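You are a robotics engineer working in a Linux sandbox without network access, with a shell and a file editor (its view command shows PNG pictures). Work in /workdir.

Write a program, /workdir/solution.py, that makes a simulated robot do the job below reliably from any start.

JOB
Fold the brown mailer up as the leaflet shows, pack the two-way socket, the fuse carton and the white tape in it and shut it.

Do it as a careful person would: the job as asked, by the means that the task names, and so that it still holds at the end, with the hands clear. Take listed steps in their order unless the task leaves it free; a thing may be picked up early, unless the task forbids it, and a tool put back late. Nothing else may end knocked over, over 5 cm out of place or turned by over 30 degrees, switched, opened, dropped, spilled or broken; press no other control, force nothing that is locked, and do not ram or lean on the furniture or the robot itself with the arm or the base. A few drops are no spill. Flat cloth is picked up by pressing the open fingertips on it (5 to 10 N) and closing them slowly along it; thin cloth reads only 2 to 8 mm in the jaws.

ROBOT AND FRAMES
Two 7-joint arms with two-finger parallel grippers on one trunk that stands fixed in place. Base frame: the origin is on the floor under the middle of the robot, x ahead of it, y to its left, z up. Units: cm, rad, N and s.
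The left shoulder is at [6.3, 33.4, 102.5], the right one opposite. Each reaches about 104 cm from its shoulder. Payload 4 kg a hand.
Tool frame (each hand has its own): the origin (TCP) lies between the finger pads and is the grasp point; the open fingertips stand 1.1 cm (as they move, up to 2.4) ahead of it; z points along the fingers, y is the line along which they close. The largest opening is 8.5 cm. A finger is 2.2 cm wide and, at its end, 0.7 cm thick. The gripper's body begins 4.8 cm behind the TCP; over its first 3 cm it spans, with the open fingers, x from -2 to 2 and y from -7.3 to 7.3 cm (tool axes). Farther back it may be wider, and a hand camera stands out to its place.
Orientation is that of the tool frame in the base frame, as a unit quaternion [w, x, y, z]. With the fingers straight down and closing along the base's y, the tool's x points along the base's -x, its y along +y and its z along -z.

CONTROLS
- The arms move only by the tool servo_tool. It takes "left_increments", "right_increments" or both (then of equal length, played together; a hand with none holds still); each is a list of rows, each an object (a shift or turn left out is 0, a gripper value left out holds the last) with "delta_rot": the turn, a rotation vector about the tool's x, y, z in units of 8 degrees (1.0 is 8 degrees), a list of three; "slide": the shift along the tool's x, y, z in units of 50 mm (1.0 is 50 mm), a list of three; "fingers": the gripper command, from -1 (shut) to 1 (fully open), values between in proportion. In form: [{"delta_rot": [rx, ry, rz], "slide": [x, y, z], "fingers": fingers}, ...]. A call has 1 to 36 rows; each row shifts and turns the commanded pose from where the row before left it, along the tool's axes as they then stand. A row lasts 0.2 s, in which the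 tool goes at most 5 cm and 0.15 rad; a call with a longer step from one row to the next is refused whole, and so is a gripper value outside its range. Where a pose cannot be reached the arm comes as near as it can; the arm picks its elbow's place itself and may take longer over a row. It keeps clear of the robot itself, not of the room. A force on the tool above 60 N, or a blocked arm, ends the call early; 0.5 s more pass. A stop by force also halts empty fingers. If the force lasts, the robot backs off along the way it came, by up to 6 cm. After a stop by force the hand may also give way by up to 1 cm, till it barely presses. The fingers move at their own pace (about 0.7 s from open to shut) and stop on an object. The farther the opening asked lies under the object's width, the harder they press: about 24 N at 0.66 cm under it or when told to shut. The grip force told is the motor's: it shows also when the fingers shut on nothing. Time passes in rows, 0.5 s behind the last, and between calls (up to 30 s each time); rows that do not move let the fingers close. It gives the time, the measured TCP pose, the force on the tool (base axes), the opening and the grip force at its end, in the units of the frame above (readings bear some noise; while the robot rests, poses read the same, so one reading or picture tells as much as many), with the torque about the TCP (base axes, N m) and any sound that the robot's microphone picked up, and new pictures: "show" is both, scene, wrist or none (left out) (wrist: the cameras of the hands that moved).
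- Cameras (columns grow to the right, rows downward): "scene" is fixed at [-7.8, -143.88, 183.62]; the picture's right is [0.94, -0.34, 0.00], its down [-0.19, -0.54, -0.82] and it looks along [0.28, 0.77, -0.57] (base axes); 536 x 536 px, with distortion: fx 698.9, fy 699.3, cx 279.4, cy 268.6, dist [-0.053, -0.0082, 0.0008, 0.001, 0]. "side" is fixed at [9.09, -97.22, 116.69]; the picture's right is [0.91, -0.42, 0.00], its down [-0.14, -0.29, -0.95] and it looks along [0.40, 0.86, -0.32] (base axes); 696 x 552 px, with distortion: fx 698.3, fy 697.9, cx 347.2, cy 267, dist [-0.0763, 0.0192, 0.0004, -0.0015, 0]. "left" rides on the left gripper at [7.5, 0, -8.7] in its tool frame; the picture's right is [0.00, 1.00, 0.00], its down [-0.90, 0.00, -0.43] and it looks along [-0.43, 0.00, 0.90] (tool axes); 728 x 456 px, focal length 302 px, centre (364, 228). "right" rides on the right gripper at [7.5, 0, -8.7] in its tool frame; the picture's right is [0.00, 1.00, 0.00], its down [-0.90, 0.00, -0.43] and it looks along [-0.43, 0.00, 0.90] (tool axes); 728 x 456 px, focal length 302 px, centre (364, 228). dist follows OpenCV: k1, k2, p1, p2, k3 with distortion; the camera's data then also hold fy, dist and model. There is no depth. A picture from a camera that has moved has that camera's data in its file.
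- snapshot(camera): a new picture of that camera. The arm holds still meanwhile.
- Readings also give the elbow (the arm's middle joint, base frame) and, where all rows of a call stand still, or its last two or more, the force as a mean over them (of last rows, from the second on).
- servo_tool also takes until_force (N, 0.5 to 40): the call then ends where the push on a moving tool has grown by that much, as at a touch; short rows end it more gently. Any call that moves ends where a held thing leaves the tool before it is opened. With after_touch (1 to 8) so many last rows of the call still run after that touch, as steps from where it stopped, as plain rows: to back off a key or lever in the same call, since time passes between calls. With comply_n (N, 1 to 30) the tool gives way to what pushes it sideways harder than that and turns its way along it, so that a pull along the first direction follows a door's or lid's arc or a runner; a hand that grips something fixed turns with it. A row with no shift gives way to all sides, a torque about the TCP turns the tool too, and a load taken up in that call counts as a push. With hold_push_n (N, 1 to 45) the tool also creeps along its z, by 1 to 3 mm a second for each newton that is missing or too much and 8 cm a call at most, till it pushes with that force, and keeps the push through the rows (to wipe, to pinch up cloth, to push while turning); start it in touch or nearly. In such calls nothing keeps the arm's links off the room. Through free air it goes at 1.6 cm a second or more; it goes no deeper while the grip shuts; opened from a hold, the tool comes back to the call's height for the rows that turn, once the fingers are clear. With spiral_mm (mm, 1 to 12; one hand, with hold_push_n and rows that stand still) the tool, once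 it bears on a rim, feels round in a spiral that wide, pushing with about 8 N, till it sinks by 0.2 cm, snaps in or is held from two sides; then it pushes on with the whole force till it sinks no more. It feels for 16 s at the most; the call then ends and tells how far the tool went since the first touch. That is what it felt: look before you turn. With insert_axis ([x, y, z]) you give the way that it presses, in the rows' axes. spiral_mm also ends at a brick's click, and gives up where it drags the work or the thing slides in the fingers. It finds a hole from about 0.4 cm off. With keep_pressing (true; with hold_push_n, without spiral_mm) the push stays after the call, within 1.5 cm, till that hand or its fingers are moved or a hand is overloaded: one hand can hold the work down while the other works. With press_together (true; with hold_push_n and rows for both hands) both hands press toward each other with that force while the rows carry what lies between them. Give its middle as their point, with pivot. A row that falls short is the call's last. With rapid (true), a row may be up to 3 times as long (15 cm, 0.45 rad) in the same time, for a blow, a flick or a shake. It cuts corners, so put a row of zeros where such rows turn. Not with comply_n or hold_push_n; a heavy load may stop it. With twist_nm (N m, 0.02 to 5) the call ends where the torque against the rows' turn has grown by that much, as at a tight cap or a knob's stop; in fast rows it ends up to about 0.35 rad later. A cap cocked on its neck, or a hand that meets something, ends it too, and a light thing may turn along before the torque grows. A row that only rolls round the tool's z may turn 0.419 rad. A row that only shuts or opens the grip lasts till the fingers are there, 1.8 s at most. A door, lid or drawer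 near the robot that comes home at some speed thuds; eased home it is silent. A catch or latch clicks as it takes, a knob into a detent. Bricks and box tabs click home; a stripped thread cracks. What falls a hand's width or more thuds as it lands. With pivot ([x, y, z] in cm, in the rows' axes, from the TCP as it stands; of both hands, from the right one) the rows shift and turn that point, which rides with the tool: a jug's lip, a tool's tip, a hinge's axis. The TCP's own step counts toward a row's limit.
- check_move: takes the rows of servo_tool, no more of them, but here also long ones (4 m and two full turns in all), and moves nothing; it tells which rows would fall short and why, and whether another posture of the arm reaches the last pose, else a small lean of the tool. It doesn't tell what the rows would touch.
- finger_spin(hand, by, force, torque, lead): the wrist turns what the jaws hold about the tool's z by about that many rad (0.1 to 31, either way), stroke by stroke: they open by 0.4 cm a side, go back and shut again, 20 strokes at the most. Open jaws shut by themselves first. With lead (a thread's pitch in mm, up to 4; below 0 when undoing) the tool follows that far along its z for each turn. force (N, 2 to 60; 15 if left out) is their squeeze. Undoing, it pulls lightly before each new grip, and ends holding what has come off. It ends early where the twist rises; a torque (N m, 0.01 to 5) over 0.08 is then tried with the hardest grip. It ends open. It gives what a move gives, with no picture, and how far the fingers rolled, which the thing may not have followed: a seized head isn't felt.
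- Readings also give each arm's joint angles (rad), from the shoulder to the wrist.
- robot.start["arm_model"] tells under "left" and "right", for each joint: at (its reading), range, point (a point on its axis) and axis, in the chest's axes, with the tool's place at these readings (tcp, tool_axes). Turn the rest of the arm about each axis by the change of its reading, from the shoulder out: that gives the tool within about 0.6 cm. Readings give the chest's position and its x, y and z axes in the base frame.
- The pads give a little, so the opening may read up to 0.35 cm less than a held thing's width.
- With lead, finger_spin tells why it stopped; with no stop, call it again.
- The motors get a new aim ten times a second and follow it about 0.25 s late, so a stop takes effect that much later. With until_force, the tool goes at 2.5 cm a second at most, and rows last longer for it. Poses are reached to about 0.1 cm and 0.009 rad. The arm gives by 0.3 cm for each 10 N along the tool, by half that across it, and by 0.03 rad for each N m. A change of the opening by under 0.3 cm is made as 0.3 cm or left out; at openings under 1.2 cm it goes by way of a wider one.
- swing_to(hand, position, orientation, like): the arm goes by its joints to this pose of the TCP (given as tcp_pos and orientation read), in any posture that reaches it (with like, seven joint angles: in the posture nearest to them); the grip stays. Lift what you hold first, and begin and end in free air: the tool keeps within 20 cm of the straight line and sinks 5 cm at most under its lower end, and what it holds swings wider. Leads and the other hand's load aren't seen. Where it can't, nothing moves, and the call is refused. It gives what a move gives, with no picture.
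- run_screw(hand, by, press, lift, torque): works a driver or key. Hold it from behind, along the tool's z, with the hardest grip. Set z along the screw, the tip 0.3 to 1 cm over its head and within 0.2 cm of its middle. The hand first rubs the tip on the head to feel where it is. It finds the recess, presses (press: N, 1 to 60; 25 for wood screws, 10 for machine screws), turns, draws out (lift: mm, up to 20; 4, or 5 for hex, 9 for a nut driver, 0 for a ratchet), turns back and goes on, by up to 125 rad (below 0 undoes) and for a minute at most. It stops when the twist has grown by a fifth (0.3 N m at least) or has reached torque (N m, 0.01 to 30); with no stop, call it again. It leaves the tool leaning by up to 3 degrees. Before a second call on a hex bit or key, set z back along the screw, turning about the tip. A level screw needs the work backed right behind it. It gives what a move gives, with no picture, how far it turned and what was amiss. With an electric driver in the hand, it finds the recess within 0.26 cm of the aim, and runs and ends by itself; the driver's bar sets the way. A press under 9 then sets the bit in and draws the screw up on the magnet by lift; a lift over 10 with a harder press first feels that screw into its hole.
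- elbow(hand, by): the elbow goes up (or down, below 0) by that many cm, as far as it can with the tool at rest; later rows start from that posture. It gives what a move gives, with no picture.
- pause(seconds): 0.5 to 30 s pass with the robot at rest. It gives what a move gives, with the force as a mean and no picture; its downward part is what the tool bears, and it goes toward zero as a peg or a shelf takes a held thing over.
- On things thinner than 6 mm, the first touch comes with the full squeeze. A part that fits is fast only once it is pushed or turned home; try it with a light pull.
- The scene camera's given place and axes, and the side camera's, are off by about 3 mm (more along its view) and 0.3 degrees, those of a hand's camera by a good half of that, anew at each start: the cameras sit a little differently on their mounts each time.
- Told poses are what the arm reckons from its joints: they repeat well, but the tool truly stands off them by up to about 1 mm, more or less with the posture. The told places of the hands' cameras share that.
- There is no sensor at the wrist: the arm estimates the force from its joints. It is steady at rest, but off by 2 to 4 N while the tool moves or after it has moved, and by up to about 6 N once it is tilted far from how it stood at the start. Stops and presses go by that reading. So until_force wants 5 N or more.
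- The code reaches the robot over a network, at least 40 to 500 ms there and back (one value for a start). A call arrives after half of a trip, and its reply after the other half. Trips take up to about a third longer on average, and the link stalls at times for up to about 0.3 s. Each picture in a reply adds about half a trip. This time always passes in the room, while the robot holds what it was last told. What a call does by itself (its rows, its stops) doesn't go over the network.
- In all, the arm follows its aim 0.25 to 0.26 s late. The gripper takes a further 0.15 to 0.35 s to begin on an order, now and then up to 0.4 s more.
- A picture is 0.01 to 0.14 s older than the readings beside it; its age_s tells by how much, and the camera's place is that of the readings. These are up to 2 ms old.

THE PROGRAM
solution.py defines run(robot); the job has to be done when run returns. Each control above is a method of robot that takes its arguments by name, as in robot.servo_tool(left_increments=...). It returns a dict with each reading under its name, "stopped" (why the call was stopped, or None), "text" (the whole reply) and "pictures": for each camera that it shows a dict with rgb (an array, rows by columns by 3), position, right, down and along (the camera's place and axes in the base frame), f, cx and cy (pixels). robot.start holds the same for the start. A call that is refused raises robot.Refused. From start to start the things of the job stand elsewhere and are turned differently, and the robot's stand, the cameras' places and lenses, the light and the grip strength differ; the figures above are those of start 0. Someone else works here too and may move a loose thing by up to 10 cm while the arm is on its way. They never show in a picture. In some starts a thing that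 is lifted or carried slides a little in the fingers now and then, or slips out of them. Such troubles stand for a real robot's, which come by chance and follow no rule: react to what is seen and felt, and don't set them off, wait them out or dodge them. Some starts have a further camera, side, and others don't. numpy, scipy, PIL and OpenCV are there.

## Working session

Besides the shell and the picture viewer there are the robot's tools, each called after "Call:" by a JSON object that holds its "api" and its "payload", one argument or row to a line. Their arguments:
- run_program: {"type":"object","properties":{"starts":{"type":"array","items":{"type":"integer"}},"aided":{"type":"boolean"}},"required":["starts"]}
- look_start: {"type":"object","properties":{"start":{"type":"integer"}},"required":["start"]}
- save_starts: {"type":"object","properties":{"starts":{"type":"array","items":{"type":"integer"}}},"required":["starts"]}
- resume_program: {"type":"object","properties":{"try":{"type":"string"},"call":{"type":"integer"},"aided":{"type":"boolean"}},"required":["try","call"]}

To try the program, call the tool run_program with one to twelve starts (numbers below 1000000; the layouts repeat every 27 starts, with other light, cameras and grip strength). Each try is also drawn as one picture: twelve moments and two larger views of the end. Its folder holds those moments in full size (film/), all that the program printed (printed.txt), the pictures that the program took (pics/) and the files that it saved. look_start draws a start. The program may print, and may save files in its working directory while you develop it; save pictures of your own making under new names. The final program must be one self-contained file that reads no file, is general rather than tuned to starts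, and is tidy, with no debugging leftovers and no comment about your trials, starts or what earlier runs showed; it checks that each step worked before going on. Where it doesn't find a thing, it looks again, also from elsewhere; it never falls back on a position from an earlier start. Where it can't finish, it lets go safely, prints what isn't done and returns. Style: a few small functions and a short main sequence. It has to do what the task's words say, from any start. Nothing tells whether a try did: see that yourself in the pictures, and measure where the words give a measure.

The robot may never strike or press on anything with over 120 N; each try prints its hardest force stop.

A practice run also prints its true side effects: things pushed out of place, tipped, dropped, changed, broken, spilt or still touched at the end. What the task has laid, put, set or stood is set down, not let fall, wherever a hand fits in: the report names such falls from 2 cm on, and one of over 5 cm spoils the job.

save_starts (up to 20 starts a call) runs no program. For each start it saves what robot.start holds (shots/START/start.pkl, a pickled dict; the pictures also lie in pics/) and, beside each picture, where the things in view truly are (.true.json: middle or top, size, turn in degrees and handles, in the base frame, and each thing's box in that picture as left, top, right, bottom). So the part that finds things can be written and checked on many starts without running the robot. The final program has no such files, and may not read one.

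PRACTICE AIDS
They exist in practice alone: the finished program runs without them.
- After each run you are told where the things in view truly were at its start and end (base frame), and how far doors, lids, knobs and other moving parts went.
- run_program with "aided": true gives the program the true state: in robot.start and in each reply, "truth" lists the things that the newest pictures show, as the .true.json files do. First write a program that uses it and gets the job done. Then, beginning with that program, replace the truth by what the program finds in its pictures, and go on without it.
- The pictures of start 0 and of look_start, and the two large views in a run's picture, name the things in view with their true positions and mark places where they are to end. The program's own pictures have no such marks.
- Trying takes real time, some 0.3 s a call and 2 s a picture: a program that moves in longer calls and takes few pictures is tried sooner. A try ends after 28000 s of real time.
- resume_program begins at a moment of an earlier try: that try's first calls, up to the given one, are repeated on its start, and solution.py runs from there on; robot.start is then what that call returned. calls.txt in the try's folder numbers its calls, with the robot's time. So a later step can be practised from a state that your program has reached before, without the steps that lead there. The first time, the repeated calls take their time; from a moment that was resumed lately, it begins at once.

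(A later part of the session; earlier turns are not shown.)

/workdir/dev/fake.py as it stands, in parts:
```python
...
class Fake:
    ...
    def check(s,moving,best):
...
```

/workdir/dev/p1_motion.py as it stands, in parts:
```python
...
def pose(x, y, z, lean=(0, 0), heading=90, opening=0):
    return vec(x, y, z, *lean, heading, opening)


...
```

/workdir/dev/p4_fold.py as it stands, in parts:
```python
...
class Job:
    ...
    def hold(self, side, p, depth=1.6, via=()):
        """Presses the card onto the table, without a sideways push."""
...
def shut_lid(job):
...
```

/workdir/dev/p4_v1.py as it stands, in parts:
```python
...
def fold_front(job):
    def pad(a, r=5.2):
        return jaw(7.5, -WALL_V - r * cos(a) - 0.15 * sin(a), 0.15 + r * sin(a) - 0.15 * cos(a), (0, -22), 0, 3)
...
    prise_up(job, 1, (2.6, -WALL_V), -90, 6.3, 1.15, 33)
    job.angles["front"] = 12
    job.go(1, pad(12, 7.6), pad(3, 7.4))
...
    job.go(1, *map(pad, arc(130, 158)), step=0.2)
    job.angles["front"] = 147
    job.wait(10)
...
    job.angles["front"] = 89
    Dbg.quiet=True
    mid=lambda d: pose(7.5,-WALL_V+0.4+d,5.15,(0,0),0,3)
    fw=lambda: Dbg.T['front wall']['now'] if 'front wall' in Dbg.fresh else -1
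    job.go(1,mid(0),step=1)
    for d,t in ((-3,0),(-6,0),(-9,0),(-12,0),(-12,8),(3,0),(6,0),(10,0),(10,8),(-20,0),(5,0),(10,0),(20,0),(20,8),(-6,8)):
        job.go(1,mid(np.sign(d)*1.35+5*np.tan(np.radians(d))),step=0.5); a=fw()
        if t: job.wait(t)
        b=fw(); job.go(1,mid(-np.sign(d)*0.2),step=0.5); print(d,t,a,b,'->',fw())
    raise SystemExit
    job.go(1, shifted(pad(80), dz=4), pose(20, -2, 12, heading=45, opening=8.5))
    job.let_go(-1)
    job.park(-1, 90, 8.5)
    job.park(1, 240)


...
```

```bash
cd /workdir; cat dev/p2_model.py; cat dev/p4_fold.py
```

```text
# ---------------------------------------------------------------- the blank
# Its frame has u to the right and v toward the lid, from the middle of the base.

CARD = 0.3
WALL_V, SIDE_U, EAR_U, WING_U = 5.65, 9.83, 9.48, 8.7
LID_V, TUCK_V, HEIGHT = 11.97, 22.93, 6.31
LID, HINGE_Z = TUCK_V - LID_V, HEIGHT + CARD / 2


def mirrored(half):
    return half + [(-u, v) for u, v in half[::-1]]


def make_panels():
    """name: (parent, a point on its crease, the way out from the crease, outline when flat)"""
    notch = [(1.1 * sin(a), -11.95 + 1.1 * cos(a)) for a in (15, 50, 90)]
    panels = {
        "base": (None, None, None, mirrored([(SIDE_U, -WALL_V), (SIDE_U, WALL_V)])),
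        "front": ("base", (0, -WALL_V), (0, -1), mirrored(notch + [(9.55, -11.95), (9.55, -WALL_V)])),
        "back": ("base", (0, WALL_V), (0, 1), mirrored([(9.55, WALL_V), (9.55, LID_V)])),
        "lid": ("back", (0, LID_V), (0, 1), mirrored([(8.8, LID_V), (8.8, TUCK_V)])),
        "tuck": ("lid", (0, TUCK_V), (0, 1), mirrored([(8.3, TUCK_V), (8.3, 26.7), (7.7, 28.1), (6.3, 28.7)]))}
    ear = [(EAR_U, 5.95), (14.75, 5.95), (14.75, 10.2), (12.3, 11.6), (EAR_U, 11.7)]
    inner = [(16.81, 5.4), (22.95, 5.1), (22.95, 3.9), (23.2, 3.7), (23.2, 2.2), (22.95, 2.0)]
    for s in HANDS:
        for name, parent, crease, outline in [
                ("front ear", "front", EAR_U, [(u, -v) for u, v in ear]),
                ("back ear", "back", EAR_U, ear),
                ("wing", "lid", WING_U, [(8.7, 12.25), (11, 13), (13, 15.2), (14.2, 17), (14.2, 20.45), (8.7, 22.4)]),
                ("outer", "base", SIDE_U, [(SIDE_U, -5.8), (16.14, -5.8), (16.14, 5.8), (SIDE_U, 5.8)]),
                ("top", ("outer", s), 16.14, [(16.14, -5.8), (16.81, -5.8), (16.81, 5.8), (16.14, 5.8)]),
                ("inner", ("top", s), 16.81, inner + [(u, -v) for u, v in inner[::-1]])]:
            panels[name, s] = (parent, (s * crease, 0), (s, 0), [(s * u, v) for u, v in outline])
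    return panels


PANELS = make_panels()


def folded(name, angles, points=None, z=CARD / 2):
    """Where points of a panel (by default its outline) are, with the creases at these angles."""
    points = np.asarray(PANELS[name][3] if points is None else points, float)
    points = np.concatenate([points[..., :2], np.full(points.shape[:-1] + (1,), z)], -1)
    while name != "base":
        parent, crease, (du, dv), _ = PANELS[name]
        pivot = vec(*crease, CARD / 2)
        points = (points - pivot) @ turn3((dv, -du, 0), angles.get(name, 0)).T + pivot
        name = parent
    return points


# ---------------------------------------------------------------- folding

def jaw(u, v, z, lean, heading, opening):
    """The pose that puts the inner tip edge of one finger (the one at heading - 90) on a point."""
    p = pose(u, v, z, lean, heading, opening)
    p[:3] -= opening / 2 * axes_of(p)[:, 1]
    return p


def aimed(back, closing, heading_near):
    """Lean and heading of a hand whose body lies toward `back` and which closes about along `closing`."""
    z = -vec(*back) / np.linalg.norm(back)
    y = vec(*closing) - z * (z @ closing)
    y /= np.linalg.norm(y)
    p = pose_of(np.zeros(3), np.c_[np.cross(y, z), y, z], heading_near, 0)
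    return p[3:5], p[5]


def arc(first, last, step=8):
    return np.linspace(first, last, int(np.ceil(abs(last - first) / step)) + 1)


class Job:
    """The hands, the mailer's frame and the angles at which its creases rest."""

    def __init__(self, robot):
        self.robot, self.arms = robot, Arms(robot)
        self.box, self.angles, self.held = None, {}, {}

    def go(self, side, *poses, **options):
        return self.arms.go(side, *[self.box.place(side, p) for p in poses], **options)

    def both(self, ways, **options):
        return self.arms.move({side: [self.box.place(side, p) for p in way] for side, way in ways.items()}, **options)

    def wait(self, seconds):
        self.robot.pause(seconds=seconds)

    def hold(self, side, p, depth=1.6, via=()):
        """Presses the card onto the table, without a sideways push."""
        touch = shifted(p, dz=CARD + 1.1 * sin(np.hypot(*p[3:5])))
        self.go(side, *via, shifted(touch, dz=8), shifted(touch, dz=0.8))
        self.go(side, shifted(touch, dz=-depth), step=0.6)
        push = self.arms.reading(side, "force")
        self.arms.go(side, shifted(self.arms.told[side], *0.06 * push[:2]))
        self.held[side] = touch

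    def park(self, side, heading, opening=0):
        """Takes a hand out beside the box, where it has room to turn."""
        now = self.box.unplace(side, self.arms.told[side])
        self.go(side, pose(27, now[1], max(now[2], 10), now[3:5] * (0.5, 0), min(now[5], 245), now[6]), pose(27, -3, 12, (0, 0), heading, opening))

    def let_go(self, side, height=8):
        touch = self.held.pop(side)
        touch[6] = min(1.2 * touch[6], 8.5)
        self.go(side, touch, shifted(touch, dz=1.5), shifted(touch, dz=height))


def prise_up(job, side, crease, out, width, overlap, angle):
    """Lifts a flat panel's edge by the friction of a pad pushed against it, so that it keeps a gap."""
    way = vec(cos(out), sin(out))

    def pad(reach, z):
        return jaw(*(vec(*crease) + way * reach), z - 0.05, way * (3.5 + 2 * min(z, 5.5)), out + 90, 8.5)
    job.go(side, shifted(pad(width + 1, 0), dz=8), shifted(pad(width + 1, 0), dz=0.8))
    job.go(side, pad(width + 1, 0), pad(width - overlap, 0), step=0.4)
    job.go(side, *[pad(width * cos(a) - overlap, width * sin(a)) for a in arc(0, angle, 5)], step=0.3)
    job.wait(3)
    job.go(side, pad(width * cos(angle) + 0.3, width * sin(angle)), pad(width + 1, width * sin(angle)), step=0.6)


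def fold_front(job):
    def pad(a, r=5.2):
        return jaw(7.5, -WALL_V - r * cos(a) - 0.15 * sin(a), 0.15 + r * sin(a) - 0.15 * cos(a), (0, -22), 0, 3)
    job.hold(-1, pose(1.6, 3, 0, (0, 22), 90, 8.5), depth=1.3)
    prise_up(job, 1, (2.6, -WALL_V), -90, 6.3, 1.15, 33)
    job.angles["front"] = 12
    job.go(1, pad(12, 7.6), pad(3, 7.4))
    job.go(1, pad(3, 6), pad(12, 5.7), pad(26, 5.6), pad(42, 5.3), *map(pad, arc(50, 130)), step=0.7)
    job.go(1, *map(pad, arc(130, 158)), step=0.2)
    job.angles["front"] = 147
    job.wait(10)
    job.go(1, *map(pad, arc(158, 80)), step=1)
    job.angles["front"] = 89
    job.go(1, shifted(pad(80), dz=4), pose(20, -2, 12, heading=45, opening=8.5))
    job.let_go(-1)
    job.park(-1, 90, 8.5)
    job.park(1, 240)


def raise_back(job):
    """Gets a finger under the lid, by way of its wing, and swings lid and back wall up."""
    def under(u, z, lean=58):
        return jaw(u, 18.6, z, (lean, 0), 90, 8.5)

    def carrying(a, u=8.6):
        rise, way = (np.interp(a, (12, 50, 90, 130), y) for y in ((14, 20, 30, 32), (90, 65, 85, 105)))
        lean, heading = aimed((cos(rise), sin(rise) * cos(way), sin(rise) * sin(way)), (0, sin(a), -cos(a)), 90 + a)
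        return jaw(u, WALL_V + 12.6 * cos(a), 12.6 * sin(a), lean, heading, 8.5)
    job.hold(1, pose(6, 18.7, 0, (4, 0), 270), depth=1.4)
    prise_up(job, -1, (WING_U, 18.7), 0, 5.5, 0.65, 34)
    job.angles["wing", -1] = 13
    job.let_go(1, 10)
    job.hold(1, pose(2, 0.5, 0, (0, -16), 270, 8.5), depth=1.1)
    job.go(-1, under(16, 4), under(15.2, 1))
    job.go(-1, under(15.2, 0.65), under(13.2, 0.65), under(12, 1.5, 63), carrying(11.5, 10.5), carrying(12), step=0.5)
    job.go(-1, *map(carrying, arc(12, 99)), step=1.2)
    job.angles.update(back=97, lid=6)
    job.wait(8)
    job.go(-1, *map(carrying, arc(99, 46)), step=1.5)
    job.angles.update(back=55, lid=0)
    job.go(-1, carrying(46, 18))


def set_back(job):
    """Bends the back wall far over, so that it springs back to upright."""
    def behind(a, u=7):
        r = np.interp(a, (60, 100), (9.5, 5.7))
        back = [np.interp(a, (50, 90, 140), y) for y in ((0.84, 0.8, 0.45), (0.44, 0.2, 0), (0.32, 0.56, 0.9))]
        normal = vec(0, sin(a), -cos(a))
        lean, heading = aimed(back, np.cross(vec(0, sin(min(a, 100)), -cos(min(a, 100))), back), 90)
        axes = axes_of(pose(0, 0, 0, lean, heading))
        gap = 0.15 + 1.1 * abs(axes[:, 0] @ normal) + 0.62 * abs(axes[:, 1] @ normal)
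        return pose(*(vec(u, WALL_V + r * cos(a), 0.15 + r * sin(a)) + gap * normal), lean, heading)
    job.let_go(1, 10)
    job.hold(1, pose(18.5, 0, 0, (12, 0), 0, 8.5), depth=1.3, via=[pose(18, -4, 12, (12, 0), 180, 8.5)])
    job.go(-1, behind(45, 20), behind(45, 16))
    job.go(-1, behind(45), *map(behind, arc(52, 130)), step=0.8)
    job.go(-1, *map(behind, arc(130, 160)), step=0.2)
    job.angles.update(back=149, lid=0)
    job.wait(10)
    job.go(-1, *map(behind, arc(160, 78)), step=1)
    job.angles.update(back=88, lid=0)
    job.go(-1, behind(78, 22))
    job.let_go(1, 10)


def fold_ears(job, side):
    def beside(end, a):
        gap = 0.15 + 1.1 * abs(cos(a)) + 0.31 * abs(sin(a))
        way = np.interp(a, (40, 110), (0, -18)) if end > 0 else 0
        return pose(EAR_U + 3.8 * cos(a) + gap * sin(a), end * (WALL_V - 3.8 * sin(a) + gap * cos(a)), 2.8,
                    (63 * cos(way), 63 * sin(way)), 90 + way)

    def against(end, gap):
        return pose(7.8, end * (WALL_V + 1.2 + gap), 4.6, *(((60, 22), 110) if end > 0 else ((45, 0), 90)))
    job.park(-side, 240, 4)
    job.park(side, 90)
    job.hold(-side, pose(2, -0.7, 0, (0, 0), 270, 4), depth=1.0, via=[pose(2, -2, 12, (0, 0), 270, 4)])
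    for end, name in ((1, "back ear"), (-1, "front ear")):
        start = shifted(beside(end, 0), dy=4.2 * end, dz=0.8)
        job.go(side, shifted(start, dx=9, dz=5), shifted(start, dx=2, dz=2))
        job.go(side, start, *[beside(end, a) for a in arc(0, 155)], step=0.8)
        job.angles[name, side] = 150
        job.wait(10)
        job.go(side, *[beside(end, a) for a in arc(155, 75)], step=1)
        job.angles[name, side] = 89
        job.go(side, shifted(beside(end, 75), dx=8, dz=3))
        if side < 0:
            job.go(side, shifted(against(end, 2), dx=10, dz=3), against(end, 2))
            job.go(side, against(end, -0.3), against(end, 2), step=0.4)
            job.go(side, shifted(against(end, 2), dx=12, dz=3))
    job.let_go(-side, 12)


def fold_side(job, side):
    """Raises the outer wall, rolls the inner wall over it and pinches the two, while the other hand presses."""
    def finger(u, z, lean, heading=180, opening=0):
        return jaw(u, -0.8, z, (lean, 0), min(heading, 270 - 0.4 * lean), opening)

    def raising(a):
        r, lean = np.interp(a, (8, 80), (11.3, 10.8)), np.interp(a, (8, 80), (50, 30))
        return finger(SIDE_U + r * cos(a), r * sin(a), lean, np.interp(a, (20, 75), (180, 270)),
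                      np.interp(a, (70, 100), (0, 5.4)))

    def rolling(a):
        lean = np.interp(a, (65, 110, 150), (26, 16, 0))
        gap = 0.15 + 0.65 * max(cos(a + lean), 0)
        u, z = 9.7 - 4.5 * sin(a) + gap * cos(a), 7.1 + 4.5 * cos(a) + gap * sin(a)
        return finger(u, z, lean, 270, (np.interp(a, (65, 90), (11.2, 10.0)) - u) / cos(lean))

    def pinching(opening, z=3.1):
        return pose(9.5 - max(opening - 1, 0) / 2, -0.2, z, (0, -28), 270, opening)

    def pressing(u, z):
        return pose(-u, 2.8, z, (57, -13), 257)
    job.park(side, 90, 8.5)
    job.park(-side, 240)
    job.hold(-side, pose(3.6, -0.8, 0, (0, 0), 270), depth=1.2, via=[pose(3.6, -2, 12, (0, 0), 270)])
    prise_up(job, side, (16.5, -0.8), 0, 6.45, 0.9, 56)
    job.angles.update({("top", side): 2, ("inner", side): 26})
    job.park(side, 180)
    job.go(side, finger(25, 4, 50), finger(24, 1, 50))
    job.go(side, finger(21.3, 1, 50), *map(raising, arc(8, 100)), step=1)
    job.angles.update({("outer", side): 80, ("top", side): 10, ("inner", side): 48})
    job.go(side, *map(rolling, arc(65, 150)), step=0.5)
    job.angles.update({("outer", side): 90, ("top", side): 55, ("inner", side): 125})
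    job.go(side, pinching(2.4), pinching(0.7), step=0.5)
    job.let_go(-side, 10)
    job.go(-side, pressing(2, 11), pressing(9.75, 8.2))
    job.both({side: [pinching(0.7, 2.5)], -side: [pressing(9.75, 5.6)]}, step=0.12)
    job.wait(2)
    job.angles.update({("top", side): 90, ("inner", side): 90})
    job.go(-side, pressing(9.75, 8.2), pressing(2, 11), pose(3, -2, 12, (20, 0), 255))
    job.go(side, pinching(0.7), shifted(pinching(1), opening=3))
    job.go(side, pose(9.5, -2, 10, (0, -10), 270, 3))
    job.park(side, 240)


def on_lid(lid, u, along, inward):
    """A point (or, less on_lid(lid, 0, 0, 0), a direction) given along the lid and inward from it."""
    return vec(u, WALL_V - along * sin(lid) - inward * cos(lid), HINGE_Z + along * cos(lid) - inward * sin(lid))


def lid_pose(lid, tip, back, closing, heading_near, opening):
    hinge = on_lid(lid, 0, 0, 0)
    return pose(*on_lid(lid, *tip), *aimed(on_lid(lid, *back) - hinge, on_lid(lid, *closing) - hinge, heading_near), opening)


def shut_lid(job):
    def wing(a, lid=0, opening=0, out=0):
        way, up = vec(cos(a), 0, sin(a)), vec(0, 1, 0)
        back = way * sin(24) + up * cos(24)
        return lid_pose(lid, vec(WING_U, 7, 0) + 3 * way + out * back, back, (sin(a), 0, -cos(a)), 180 - a, opening)

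    def tuck(a, lid, opening=0, out=0):
        tip = (6.2 + out, LID + 3.5 * cos(a), 3.5 * sin(a))
        return lid_pose(lid, tip, (1, 0.2 * cos(a), 0.2 * sin(a)), (0, sin(a), -cos(a)), 30 + a + lid, opening)

    def face(a, lid, r=4.0, out=0):
        gap = 0.15 + 1.0 + out
        return pose(*on_lid(lid, 3, LID + r * cos(a) + gap * sin(a), r * sin(a) - gap * cos(a)), (52, -22), 60)
    for side in HANDS:
        job.park(side, 180, 4)
    job.both({side: [shifted(wing(0, 0, 4, 6), dx=6), wing(0, 0, 4, 6), wing(0, 0, 4)] for side in HANDS}, step=2)
    job.both({side: [wing(0), wing(0)] for side in HANDS})
    job.angles.update({("wing", side): 45 for side in HANDS})
    job.both({side: [wing(a) for a in arc(0, 93)] for side in HANDS}, step=0.5)
    job.angles.update({("wing", side): 90 for side in HANDS}, lid=20)
    job.both({side: [wing(93, lid) for lid in arc(0, 34)] for side in HANDS}, step=0.5)
    job.angles.update(lid=34)
    job.go(1, wing(93, 34, 1.6), wing(93, 34, 1.6, 4.5), shifted(wing(93, 34, 1.6, 4.5), dx=8), pose(24, -5, 18, (30, -10), 75, 4))
    job.go(1, tuck(0, 34, 4, 8), tuck(0, 34, 4), step=2)
    job.go(1, tuck(0, 34), tuck(0, 34))
    job.go(-1, wing(93, 34, 1.6), wing(93, 34, 1.6, 4.5), shifted(wing(93, 34, 1.6, 4.5), dx=8), pose(24, -5, 18, (0, 0), 90))
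    job.angles.update(lid=45, tuck=40)
    job.go(1, *[tuck(a, 34 + a * 0.27) for a in arc(0, 78)], step=0.5)
    job.angles.update(lid=55, tuck=78)
    job.go(-1, pose(20, 10, 14), pose(0, 10, 12, (0, 6)), pose(0, WALL_V + 1.8, 4.8, (0, 6)), pose(0, WALL_V + 1.2, 4.8, (0, 6)))
    job.wait(6)
    job.go(1, *[tuck(a, 55) for a in arc(78, 42)], step=0.7)
    job.angles.update(tuck=44)
    job.go(1, tuck(42, 55, 2), tuck(42, 55, 2, 8))
    job.go(1, shifted(face(40, 55, out=3), dx=10), face(40, 55, out=3))
    job.go(1, *[face(a, 54) for a in arc(40, 112)], step=0.4)
    job.angles.update(tuck=108)
    job.go(1, *[face(112, lid) for lid in arc(54, 66)], step=0.3)
    job.angles.update(lid=66, tuck=104)
    job.wait(3)
    job.go(1, face(112, 66, out=2.5), shifted(face(112, 66, out=2.5), dz=5), step=0.6)
```

```bash
cd /workdir; cat dev/t8.py; cat dev/dbg.py; cat dev/tc.py; cat dev/mk; cat dev/dry
```

```text
def devpark(arms,W,name,u,v):
    t=Dbg.T[name]; x,y,z=t['centre']; h=wrap(t['yaw'],180); h2=0
    g=lambda z,w: pose(x,y,72+z,heading=h,opening=w); X,Y,_=W.points((u,v,0)); p=lambda z,w: pose(X,Y,72+z,heading=h2,opening=w)
    arms.swing(1,g(12,7))
    arms.go(1,g(12,7),g(0.3,7),g(0.3,2.5),g(0.3,2.5),g(0.3,2.5),g(0.3,2.5))
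    if not arms.go(1,g(2,2.5),p(2,2.5),p(0.35,2.5),p(0.35,2.5),step=2,carrying=True):
        arms.go(1,shifted(arms.told[1],dz=12,opening=7)); snap(arms,'right','scene'); return devpark(arms,W,name,u,v)
    arms.go(1,p(0.35,6),p(0.35,6),p(0.35,6),p(12,6))
def run(robot):
    job=Job(robot); Dbg.angles=job.angles; W=Frame(*eval(os.environ.get('W','44,0')),72,-90)
    Dbg.quiet=True
    job.arms.swing(-1,W.place(-1,pose(24,0,20,heading=180)))
    devpark(job.arms,W,'fuse carton',21,24); devpark(job.arms,W,'two-way socket',21,15)
    job.box=setup(job.arms,W)
    job.arms.move({-1:[job.box.place(-1,pose(20,0,10,heading=90))],1:[job.box.place(1,pose(18,-8,10,heading=0))]})
    fold_front(job)
    raise_back(job)
    set_back(job)
    snap(job.arms,'scene')
    fold_ears(job,1); fold_ears(job,-1)
    snap(job.arms,'scene','side')
    fold_side(job,1)
    snap(job.arms,'scene','side')
    fold_side(job,-1)
    job.park(1,180)
    snap(job.arms,'scene','side')
    if not Dbg.dry: job.box=Dbg.box=true_box()
    devpack(job,1,'two-way socket',1,3.7); devpack(job,1,'fuse carton',-1,4.0); devpack(job,-1,'white tape',0,4.6)
    snap(job.arms,'scene','side')
    if not Dbg.dry: job.box=Dbg.box=true_box()
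    shut_lid(job)
    snap(job.arms,'scene','side')
def devpack(job,side,name,slot,w):
    t=Dbg.T[name]; u,v,_=job.box.local(t['centre']); h=90+wrap(side*(t['yaw']-job.box.yaw)-90,180) if slot else 135
    g=lambda z,o: pose(side*u,v,z,heading=h,opening=o); p=lambda z,o,u=3.0: pose(side*slot*u,0.3,z,heading=270,opening=o)
    job.park(side,h,7)
    job.go(side,g(12,7),g(0.5,7),g(0.5,w-1.2),g(0.5,w-1.2),g(0.5,w-1.2),g(0.5,w-1.2))
    if not job.go(side,g(2,w-1.2),pose(21,0,2.5,heading=240,opening=w-1.2),pose(15,-0.5,8.2,heading=260,opening=w-1.2),p(8.2,w-1.2),p(0.9,w-1.2),p(0.9,w-1.2),step=2,carrying=True):
        job.arms.go(side,shifted(job.arms.told[side],dz=10,opening=6)); snap(job.arms,HANDS[side],'scene'); return devpack(job,side,name,slot,w)
    job.go(side,p(0.9,w+0.8),p(0.9,w+0.8),p(0.9,w+0.8),p(5,w+0.8),step=1.5)
    if slot:
        job.go(side,p(5,0,0),p(5,0,0),p(1,0,-0.3)); job.go(side,p(1,0,7.5-w-0.62),p(1,0,2),step=0.6)
    job.go(side,p(10,0 if slot else w+0.8,0))
    job.park(side,180)

# ---- development only
np.set_printoptions(precision=2,suppress=True,linewidth=200)
class Dbg:
    T={}; last=set(); fresh=set(); box=None; quiet=False; angles={}; dry=False; tag=''
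def note(r):
    if 'truth' in r:
        Dbg.fresh=set()
        for t in r['truth']:
            n=t['name'].replace('brown mailer ',''); Dbg.T[n]=t; Dbg.fresh.add(n)
def true_box():
    m=Dbg.T['brown mailer']; yaw=m['yaw']
    return Frame(*m['centre'][:2],72.0,yaw)
ABBR={'lid':'lid','tuck flap':'tuck','left lid wing':'lwing','right lid wing':'rwing'}
def state():
    if not Dbg.T: return ''
    m=Dbg.T['brown mailer']; b=Dbg.box or true_box()
    o=[f"{ABBR.get(n,''.join(w[0] for w in n.split()))}={t['now']:.0f}" for n,t in sorted(Dbg.T.items()) if 'now' in t and n in Dbg.fresh and abs(t['now'])>1.5]
    c=b.local(m['centre'])
    return f"M({c[0]:.1f},{c[1]:.1f}) y{wrap(m['yaw']-b.yaw):.0f}"+(f" tilt{m['tilt']}" if m['tilt'] else '')+' '+' '.join(o)
_move=Arms.move
def dmove(self,ways,step=4.0,tag='',**k):
    Dbg.tag=tag; ok=_move(self,ways,step,**k); note(self.reply)
    R=turn3((0,0,1),(Dbg.box.yaw if Dbg.box else -90))
    if not ok: print('  !!',[l[:220] for l in self.reply['text'].split('\n') if 'out of reach' in l or 'stopped' in l])
    snd=[l for l in self.reply['text'].split('\n') if 'sound' in l or 'click' in l or 'thud' in l]
    st=state(); new=[w for w in st.split() if w not in Dbg.last]; Dbg.last={w for w in Dbg.last if w.split('=')[0].split('(')[0].rstrip('-0123456789') not in [x.split('=')[0].split('(')[0].rstrip('-0123456789') for x in new]}|set(new)
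    big=max(np.linalg.norm(self.reading(s,'force')) for s in ways)>5
    if (not Dbg.quiet and (new or big)) or tag or snd:
        o=[]
        for s in ways:
            e=(self.measured(s)[:3]-ways[s][-1][:3])@R; F=self.reading(s,'force')@R
            o.append(f"{HANDS[s][0]} e({e[0]:.2f},{e[1]:.2f},{e[2]:.2f}) F({F[0]:.0f},{F[1]:.0f},{F[2]:.0f})"+(f" w{float(self.reading(s,'width')):.2f}" if ways[s][-1][6]<8.4 and float(self.reading(s,'width'))>0.05 else ''))
        print(f"#{Dbg.n}",tag,*o,*new,*snd)
    return ok
Arms.move=dmove
def snap(arms,*cams):
    for c in cams:
        r=arms.robot.snapshot(camera=c); note(r)
    print('snap',state())
def joints(arms): print('q',arms.reading(-1,'joint angles'),arms.reading(1,'joint angles'))
import pickle,os
class Replay:
    def __init__(s,robot):
        s.r=robot; s.Refused=robot.Refused; s.log=[]; s.old=[]; s.f=open('replies.pkl','wb')
        if RESUME:
            f=open(f'/workdir/runs/{RESUME[0]}/replies.pkl','rb')
            s.old=[pickle.load(f) for _ in range(RESUME[1]+1)]
            s.start=s.old.pop(0); Dbg.mute=True
        else: s.start=robot.start
        s.n=0; s.keep(s.start)
    def keep(s,r): pickle.dump(r,s.f); s.f.flush()
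    def __getattr__(s,name):
        def call(**k):
            s.n+=1
            if s.old: r=s.old.pop(0)
            else:
                Dbg.mute=False
                try: r=getattr(s.r,name)(**k)
                except s.Refused as e: r={'refused':str(e)}
            s.keep(r); Dbg.n=s.n
            if 'refused' in r: raise s.Refused(r['refused'])
            note(r)
            return r
        return call
Dbg.mute=False; Dbg.n=0
_print=print
def print(*a,**k):
    if not Dbg.mute: _print(*a,**k)

def assume(**a):
    for k,v in a.items():
        k=k.replace('_',' '); Dbg.angles[(k[2:],1 if k[0]=='r' else -1) if k[1]==' ' else k]=v
def jaw(u,v,z,lean,heading,opening,finger=1):
    """pose that puts the inner tip edge of one finger (at heading-90 for finger=1) at u,v,z"""
    p=pose(u,v,z,lean,heading,opening)
    p[:3]-=finger*opening/2*axes_of(p)[:,1]
    return p
def setup(arms,W):
    for s in (1,-1): arms.swing(s,W.place(s,pose(24,0,20,heading=180)))
    b=true_box(); Dbg.quiet=True
    def corner(f,s,z): return f.place(s,pose(14.75+1.1,-s*(5.8+0.65),z,heading=180))
    def out(f,s,z): return f.place(s,pose(16.8,-s*7.4,z,heading=180))
    arms.move({s:[out(b,s,8),out(b,s,1)] for s in HANDS})
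    arms.move({s:[out(b,s,0.0),corner(b,s,0.0)] for s in HANDS},step=0.5)
    fs=[Frame(*(b.origin+(W.origin-b.origin)*k),b.yaw+(W.yaw-b.yaw)*k) for k in np.linspace(0,1,4)[1:]]
    Dbg.box=W
    arms.move({s:[corner(f,s,0.0) for f in fs] for s in HANDS},step=1)
    arms.move({s:[out(W,s,0.3),out(W,s,6)] for s in HANDS},step=2)
    snap(arms,'scene')
    Dbg.box=W if Dbg.dry else true_box()
    Dbg.quiet=False
    return Dbg.box
def wait(arms,t):
    note(arms.robot.pause(seconds=t)); print('wait',state())
#!/bin/bash
# usage: [R="'017_start1',12"] mk files...
cd /workdir/dev; cat "$@" > ../solution.py
cat >> ../solution.py <<F

RESUME=(${R})
_run=run
def run(robot):
    robot=Replay(robot); note(robot.start)
    try: _run(robot)
    except SystemExit: pass
F
python3 -m py_compile ../solution.py
#!/bin/bash
python3 /workdir/dev/fake.py ${1:-1} | sed 's/[lr]\/[a-z]*:\(-0.[01]\|0.[0-7]\)(\(pad\|fing\).) //g; s/[lr]\/[a-z]*:\(1\.[0-9]\|0\.[89]\)([a-z+-]*) //g; s/HANDS:\(1\.[2-9]\|2\..\)([^)]*)//' | awk 'NF>1'
```

```bash
cd /workdir; cat dev/fake.py; cat dev/srch.py; cat dev/hist.py; cat dev/vis.py; cat dev/summ.py
```

```text
"""dry run: python3 dev/fake.py START  (runs solution.py against ideal kinematics, prints clearances)"""
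import sys,pickle,json,glob,os,numpy as np,importlib.util
from scipy.spatial import ConvexHull,cKDTree
from scipy.spatial.transform import Rotation as Rot
os.chdir('/tmp')
sp=importlib.util.spec_from_file_location('S','/workdir/solution.py'); S=importlib.util.module_from_spec(sp); sp.loader.exec_module(S)
def surf(P,d=0.35):
    P=np.array(P,float); H=ConvexHull(P); o=[]
    for a,b,c in P[H.simplices]:
        n=int(max(np.linalg.norm(b-a),np.linalg.norm(c-a),np.linalg.norm(c-b))/d)+1
        i,j=np.mgrid[:n+1,:n+1]; m=i+j<=n
        o.append(a+np.outer(i[m]/n,b-a)+np.outer(j[m]/n,c-a))
    o=np.vstack(o); return o[np.unique(np.round(o/(d*0.7)),axis=0,return_index=True)[1]]
def link(pts,r,hx):
    return [(x,y+r*np.cos(t),z+r*np.sin(t)) for y,z in pts for t in np.arange(8)*np.pi/4 for x in (-hx,hx)]
def cyl(r,z0,z1): return [(r*np.cos(t),r*np.sin(t),z) for t in np.arange(16)*np.pi/8 for z in (z0,z1)]
CACHE={}
def hand(w):
    w=round(w*4)/4
    if w in CACHE: return CACHE[w]
    Z=13.84; th=np.arcsin((w/2+0.75-1.32)/5.75); py,pz=1.32+5.75*np.sin(th),6.09+5.75*np.cos(th); tip=pz+4.45
    da=np.radians(40.06)-th-np.radians(6.7); cy,cz=3.06+3.17*np.cos(da),5.49+3.17*np.sin(da)
    parts={}
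    for s,n in ((1,'+'),(-1,'-')):
        M=np.array([1,s,1])
        parts['pad'+n]=np.array([(x,y,z) for x in (-1.1,1.1) for y in (w/2,w/2+0.65) for z in (tip,tip-3.75)])*M
        parts['fing'+n]=np.array(link([(py,pz),(py+1.8,pz-0.65)],0.6,1.35)+[(x,y,tip-0.65) for x in (-0.8,0.8) for y in (w/2+0.6,w/2+1.22)])*M
        parts['coup'+n]=np.array(link([(py+1.8,pz-0.65),(cy,cz)],0.62,1.35))*M
        parts['driv'+n]=np.array(link([(3.06,5.49),(cy,cz)],0.65,1.35))*M
        parts['knuck'+n]=np.array(link([(1.32,6.09),(py,pz)],0.6,1.95))*M
    parts['base']=cyl(3.75,-1,3)+[(x,y,z) for x in (-3,3) for y in (-4.2,4.2) for z in (4,6.3)]+[(x,y,7.5) for x in (-1.9,1.9) for y in (-2,2)]
    parts['wrist']=cyl(4.6,-21,-1)
    Rc=Rot.from_euler('y',-25.5,degrees=True).as_matrix()
    parts['cam']=[np.array([7.5,0,Z-8.7])+Rc@np.array([x,y,z]) for x in (-2.1,2.1) for y in (-2.1,2.1) for z in (0,-2.4)]+[(3.5,y,1) for y in (-1,1)]
    parts['vis']=[(x,y,z) for x in (3,7.2) for y in (-4.5,4.5) for z in (-1.5,-4.5)]
    P=[surf(v,0.2 if k[:3] in('pad','fin') else 0.35 if k not in('wrist','vis') else 0.7)-[0,0,Z] for k,v in parts.items()]
    N=np.concatenate([[k]*len(p) for k,p in zip(parts,P)]); CACHE[w]=np.vstack(P),N
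    return CACHE[w]
def panel_cloud(angles):
    import cv2
    out={}
    for n,(_,_,_,o) in S.PANELS.items():
        o=np.array(o,np.float32); g=np.mgrid[o[:,0].min():o[:,0].max():0.2,o[:,1].min():o[:,1].max():0.2].reshape(2,-1).T
        g=g[[cv2.pointPolygonTest(o,(float(a),float(b)),False)>=0 for a,b in g]]
        e=np.vstack([np.linspace(a,b,int(np.linalg.norm(b-a)/0.2)+2) for a,b in zip(o,np.roll(o,-1,0))])
        out[n]=np.vstack([g,e])
    return out
FLAT=panel_cloud({})
class Fake:
    class Refused(Exception): pass
    def __init__(s,n):
        s.start=pickle.load(open(f'/workdir/shots/{n}/start.pkl','rb')); s.t=0
        s.K={k:S.Kinematics(s.start,k) for k in S.HANDS}; s.q={k:s.K[k].at.copy() for k in S.HANDS}
        s.T={k:list(S.read_tool(s.start,k)) for k in S.HANDS}; s.w={k:8.5 for k in S.HANDS}; s.n=0; s.key=None
        t=[x for f in glob.glob(f'/workdir/shots/{n}/pics/*.true.json') for x in (lambda t:t if isinstance(t,list) else t['things'])(json.load(open(f)))]
        s.start['truth']=[x for x in t if 'now' not in x]
    def reply(s):
        r={'stopped':None,'text':'','t':s.t,'pictures':{}}
        for k,h in S.HANDS.items():
            r.update({h+'_tcp_pos':s.T[k][0],h+'_orientation':np.roll(Rot.from_matrix(s.T[k][1]).as_quat(),1),h+'_force':[0,0,0],h+'_width':s.w[k],h+'_joint angles':s.q[k],h+'_grip_force':0})
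        return r
    def follow(s,k):
        K,q=s.K[k],s.q[k]; tcp,tool=s.T[k]
        for i in range(12):
            at,ax,pts,axes=K.forward(q); e=np.r_[(tcp-at)/30,Rot.from_matrix(tool@ax.T).as_rotvec()]
            if np.linalg.norm(e)<2e-3: break
            J=np.vstack([np.cross(axes,at-pts).T/30,axes.T]); q=np.clip(q+J.T@np.linalg.solve(J@J.T+1e-3*np.eye(6),e),*K.limits.T)
        s.q[k]=q; return np.linalg.norm(e)
    def panels(s):
        A=S.Dbg.angles; b=S.Dbg.box; key=(repr(A),tuple(b.origin) if b else 0)
        if key!=s.key:
            s.key=key; s.trees={}
            if b:
                for n in S.PANELS:
                    P=S.folded(n,A,FLAT[n])
                    if P[:,2].max()>0.5: s.trees[n]=cKDTree(b.points(P))
        return s.trees
    def check(s,moving,best):
        C={}
        for k in S.HANDS:
            P,N=hand(s.w[k]); C[k]=P@s.T[k][1].T+s.T[k][0],N
        def put(key,d,info):
            if d<best.get(key,(1e9,))[0]: best[key]=(d,info)
        d,i=cKDTree(C[1][0]).query(C[-1][0],distance_upper_bound=2.5); j=d.argmin()
        if d[j]<2.5: put('HANDS',d[j],f"l.{C[-1][1][j]}/r.{C[1][1][i[j]]}")
        for k in S.HANDS:
            P,N=C[k]; m=np.array([n[:3] not in('pad','fin') for n in N]); h=S.HANDS[k][0]
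            j=P[m,2].argmin()
            if P[m,2][j]<73: put(h+'/table',P[m,2][j]-72,N[m][j])
            for n,t in s.panels().items():
                d,_=t.query(P,distance_upper_bound=1.2); j=d.argmin()
                if d[j]<1.2: put(h+'/'+(n if isinstance(n,str) else 'rl'[n[1]<0]+n[0].replace(' ','')),d[j]-0.15,N[j])
    def servo_tool(s,**k):
        R={side:k[h+'_increments'] for side,h in S.HANDS.items() if h+'_increments' in k}; best={}; n=len(list(R.values())[0]); bad={}
        for i in range(n):
            for side,rows in R.items():
                r=rows[i]; p,A=s.T[side]; sl=np.array(r['slide'])*5; ro=np.radians(np.array(r['delta_rot'])*8)
                if np.linalg.norm(sl)>5 or np.linalg.norm(ro)>(0.419 if np.hypot(*ro[:2])<1e-6 else 0.15): print('ROW TOO LONG',sl,ro)
                s.T[side]=[p+A@sl,A@Rot.from_rotvec(ro).as_matrix()]; s.w[side]=(r['fingers']+1)*4.25
                e=s.follow(side); m=np.minimum(s.q[side]-s.K[side].limits[:,0],s.K[side].limits[:,1]-s.q[side])
                if e>0.01 or m.min()<0.12: bad[S.HANDS[side][0]]=f"j{m.argmin()+1}={s.q[side][m.argmin()]:.2f}"+(' UNREACHED' if e>0.01 else '')
            if i%max(1,n//6)==0 or i==n-1: s.check(R,best)
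        s.t+=0.2*n+0.7; s.n+=1
        if best or bad: print(f"#{s.n} {S.Dbg.tag}",*[f"{k}:{v[0]:.1f}({v[1]})" for k,v in best.items()],bad or '')
        return s.reply()
    def swing_to(s,hand,position,orientation,like):
        k=1 if hand=='right' else -1; s.q[k]=np.array(like); s.T[k]=[np.array(position),Rot.from_quat(np.roll(orientation,-1)).as_matrix()]; s.n+=1; s.t+=8
        return s.reply()
    def snapshot(s,camera): s.n+=1; return {'pictures':{}}
    def pause(s,seconds): s.n+=1; s.t+=seconds; return s.reply()
if __name__=='__main__':
    f=Fake(int(sys.argv[1])); S.Dbg.mute=True; S.Dbg.dry=True; S.note(f.start); 
    try: S._run(f)
    except SystemExit: pass
    print('time',f.t,'calls',f.n)
import sys; sys.path.insert(0,'/workdir/dev')
from fake import *
import itertools
def cloud(p,sub=1):
    t,A=S.tool_of(p); P,N=hand(p[6]); return (P@A.T+t)[::sub],N[::sub]
def obstacles(angles,names): return cKDTree(np.vstack([S.folded(n,angles,FLAT[n]) for n in names]))
def left(p): return S.vec(*p[:5],180-p[5],p[6])
import pickle,sys
f=open(f'/workdir/runs/{sys.argv[1]}/replies.pkl','rb'); R=[]
try:
    while 1: R.append(pickle.load(f))
except EOFError: pass
for name in sys.argv[2:]:
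    o=[];last=None
    for i,r in enumerate(R):
        for t in r.get('truth',[]):
            if t['name']=='brown mailer '+name and t['now']!=last: o.append(f"{i}:{t['now']}"); last=t['now']
    print(name,*o)
import cv2,numpy as np,json
def load(f):
    c=json.load(open(f[:-4]+'.json')); c['rgb']=cv2.imread(f)[:,:,::-1].copy(); return c
def project(c,P):
    P=np.asarray(P,float)-np.array(c['position'])
    z=P@np.array(c['along']); x=P@np.array(c['right'])/z; y=P@np.array(c['down'])/z
    if 'dist' in c:
        k1,k2,p1,p2,k3=c['dist']; r=x*x+y*y; k=1+r*(k1+r*(k2+r*k3))
        x,y=x*k+2*p1*x*y+p2*(r+2*x*x),y*k+p1*(r+2*y*y)+2*p2*x*y
    return np.stack([c['f']*x+c['cx'],c.get('fy',c['f'])*y+c['cy']],-1)
import json,glob,pickle,numpy as np
for s in range(27):
    T={}
    for f in glob.glob(f'shots/{s}/pics/*.true.json'):
        for t in json.load(open(f))['things']: T[t['name']]=t
    d=pickle.load(open(f'shots/{s}/start.pkl','rb'))
    m=T['brown mailer']
    o=[f"{s:2d} M{m['centre']} {m['size'][:2]} y{m['yaw']:.0f}"]
    for n,t in T.items():
        if not n.startswith('brown'): o.append(f"{n[:4]}{t['centre'][:2]} y{t['yaw']:.0f}")
    print(' '.join(o), 'side' in d['pictures'], len(T))
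```

```bash
cd /workdir; R="" dev/mk p1_motion.py p2_model.py p4_fold.py dbg.py tc.py t8.py; time dev/dry 1 | tail -70
```

```text
#48  l/table:0.5(coup-) 
#49  l/table:0.6(coup-) 
#59  l/lwing:-0.1(knuck-) 
#60  l/lwing:0.2(cam) 
#118  {'r': 'j7=2.95'}
#122  HANDS:1.1(l.cam/r.base) 
#123  HANDS:0.9(l.cam/r.base) 
#125  HANDS:1.1(l.cam/r.base) 
#134  r/rtop:0.2(coup-) r/rinner:0.2(coup-) r/router:0.7(coup-) 
#135  r/router:0.7(coup-) r/rtop:0.2(coup-) r/rinner:0.2(coup-) 
#136  r/router:0.7(coup-) r/rtop:0.2(coup-) r/rinner:0.2(coup-) 
#137  r/router:0.7(coup-) r/rtop:0.2(coup-) r/rinner:0.2(coup-) 
#138  r/router:0.7(coup-) r/rtop:0.2(coup-) r/rinner:0.2(coup-) 
#140  r/router:0.7(coup-) r/rtop:0.2(coup-) r/rinner:0.2(coup-) 
#141  r/router:0.7(coup-) r/rtop:0.2(coup-) r/rinner:0.2(coup-) 
#142  r/router:0.7(coup-) r/rtop:0.2(coup-) r/rinner:0.2(coup-) 
#143  r/router:0.7(coup-) r/rtop:0.2(coup-) r/rinner:0.2(coup-) 
#144  r/router:0.7(coup-) r/rtop:0.2(coup-) r/rinner:0.2(coup-)  
#145   r/router:0.7(coup-) r/rtop:0.2(coup-) r/rinner:0.2(coup-) 
#147  HANDS:1.1(l.base/r.cam) {'r': 'j7=3.00'}
#148  HANDS:0.9(l.base/r.cam) {'r': 'j7=3.02'}
#150  HANDS:1.1(l.base/r.cam) {'r': 'j7=2.96'}
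#158  r/rwing:-0.1(cam) r/router:0.2(coup-) r/rtop:0.2(coup-) r/rfrontear:0.6(coup-) 
#159  r/rwing:-0.1(cam) 
#161  r/rtop:0.4(coup-) r/rinner:0.4(coup-) 
#168  r/rwing:-0.1(base) 
#170  r/ltop:0.3(coup+) r/linner:0.3(coup+) 
#188  {'r': 'j4=2.47', 'l': 'j4=2.47'}
#189  {'r': 'j4=2.48'}
#192  {'l': 'j4=2.51'}
#193  r/table:-0.5(vis) 
#194  r/table:-0.5(vis) 
#196  r/table:-0.5(vis) 
#198  {'r': 'j4=2.53 UNREACHED'}
#199  {'r': 'j4=2.53 UNREACHED'}
#200  {'r': 'j4=2.53 UNREACHED'}
#202  {'r': 'j4=2.53 UNREACHED'}
time 663.3999999999995 calls 204
real	0m57.477s
user	0m57.331s
sys	0m0.320s
```

View /workdir/start0/pics/000_scene.png

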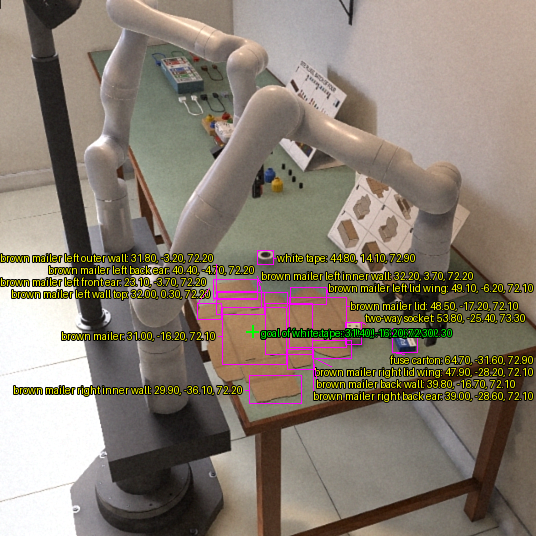

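```bash
cd /workdir; python3 - <<'E'
import re
p='dev/p4_fold.py'; s=open(p).read()
s=s.replace("job.hold(-side, pose(3.6, -0.8, 0, (0, 0), 270), depth=1.2, via=[pose(3.6, -2, 12, (0, 0), 270)])","job.hold(-side, pose(3.1, -0.8, 0, (0, 0), 270), depth=1.2, via=[pose(3.1, -2, 12, (0, 0), 270)])")
open(p,'w').write(s)
p='dev/t8.py'; s=open(p).read()
s=s.replace("    shut_lid(job)\n","    raise SystemExit\n    shut_lid(job)\n")
s=s.replace("p=lambda z,o,u=3.0:","p=lambda z,o,u=2.8:")
s=s.replace("pose(21,0,2.5,heading=240,opening=w-1.2),pose(15,-0.5,8.2,heading=260,opening=w-1.2)","pose(side*u,v,8.5,heading=h,opening=w-1.2),pose(24,-1,8.5,heading=240,opening=w-1.2),pose(15,-0.5,8.5,heading=265,opening=w-1.2)")
open(p,'w').write(s)
# faster dry runs: skip the clearance checks before a given call
p='dev/fake.py'; s=open(p).read()
s=s.replace("if i%max(1,n//6)==0 or i==n-1: s.check(R,best)","if s.n>=FROM and (i%max(1,n//6)==0 or i==n-1): s.check(R,best)")
s=s.replace("class Fake:","FROM=int(os.environ.get('FROM',0))\nclass Fake:")
open(p,'w').write(s)
E
R="" dev/mk p1_motion.py p2_model.py p4_fold.py dbg.py tc.py t8.py; time FROM=105 dev/dry 1 | tail -70
```

```text
#118  {'r': 'j7=2.95'}
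#119  HANDS:1.1(l.driv-/r.fing+) 
#120  HANDS:1.1(l.driv-/r.coup+) 
#121  HANDS:1.0(l.driv-/r.coup+) 
#122  HANDS:1.1(l.cam/r.base) 
#123  HANDS:0.9(l.cam/r.base) 
#125  HANDS:1.1(l.cam/r.base) 
#134  r/rtop:0.5(coup-) r/rinner:0.5(coup-) 
#135  r/rtop:0.5(coup-) r/rinner:0.5(coup-) 
#136  r/rtop:0.5(coup-) r/rinner:0.5(coup-) 
#137  r/rtop:0.5(coup-) r/rinner:0.5(coup-) 
#138  r/rtop:0.5(coup-) r/rinner:0.5(coup-) 
#140  r/rtop:0.5(coup-) r/rinner:0.5(coup-) 
#141  r/rtop:0.5(coup-) r/rinner:0.5(coup-) 
#142  r/rtop:0.5(coup-) r/rinner:0.5(coup-) 
#143  r/rtop:0.5(coup-) r/rinner:0.5(coup-) 
#144  r/rtop:0.5(coup-) r/rinner:0.5(coup-) HANDS:1.1(l.fing-/r.driv+) 
#145  HANDS:1.1(l.coup-/r.driv+) r/rtop:0.5(coup-) r/rinner:0.5(coup-) 
#146  HANDS:1.0(l.coup-/r.driv+) 
#147  HANDS:1.1(l.base/r.cam) {'r': 'j7=2.99'}
#148  HANDS:0.9(l.base/r.cam) {'r': 'j7=3.01'}
#150  HANDS:1.1(l.base/r.cam) {'r': 'j7=2.95'}
#158  r/rwing:-0.1(cam) r/router:0.2(coup-) r/rtop:0.2(coup-) r/rfrontear:0.6(coup-) 
#159  r/rwing:-0.1(cam) 
#161  r/rtop:0.6(coup-) r/rinner:0.6(coup-) 
#168  r/rwing:0.1(coup-) 
#170  r/ltop:0.5(coup+) r/linner:0.5(coup+) 
time 593.0999999999997 calls 183
real	0m30.413s
user	0m30.438s
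sys	0m0.163s
```

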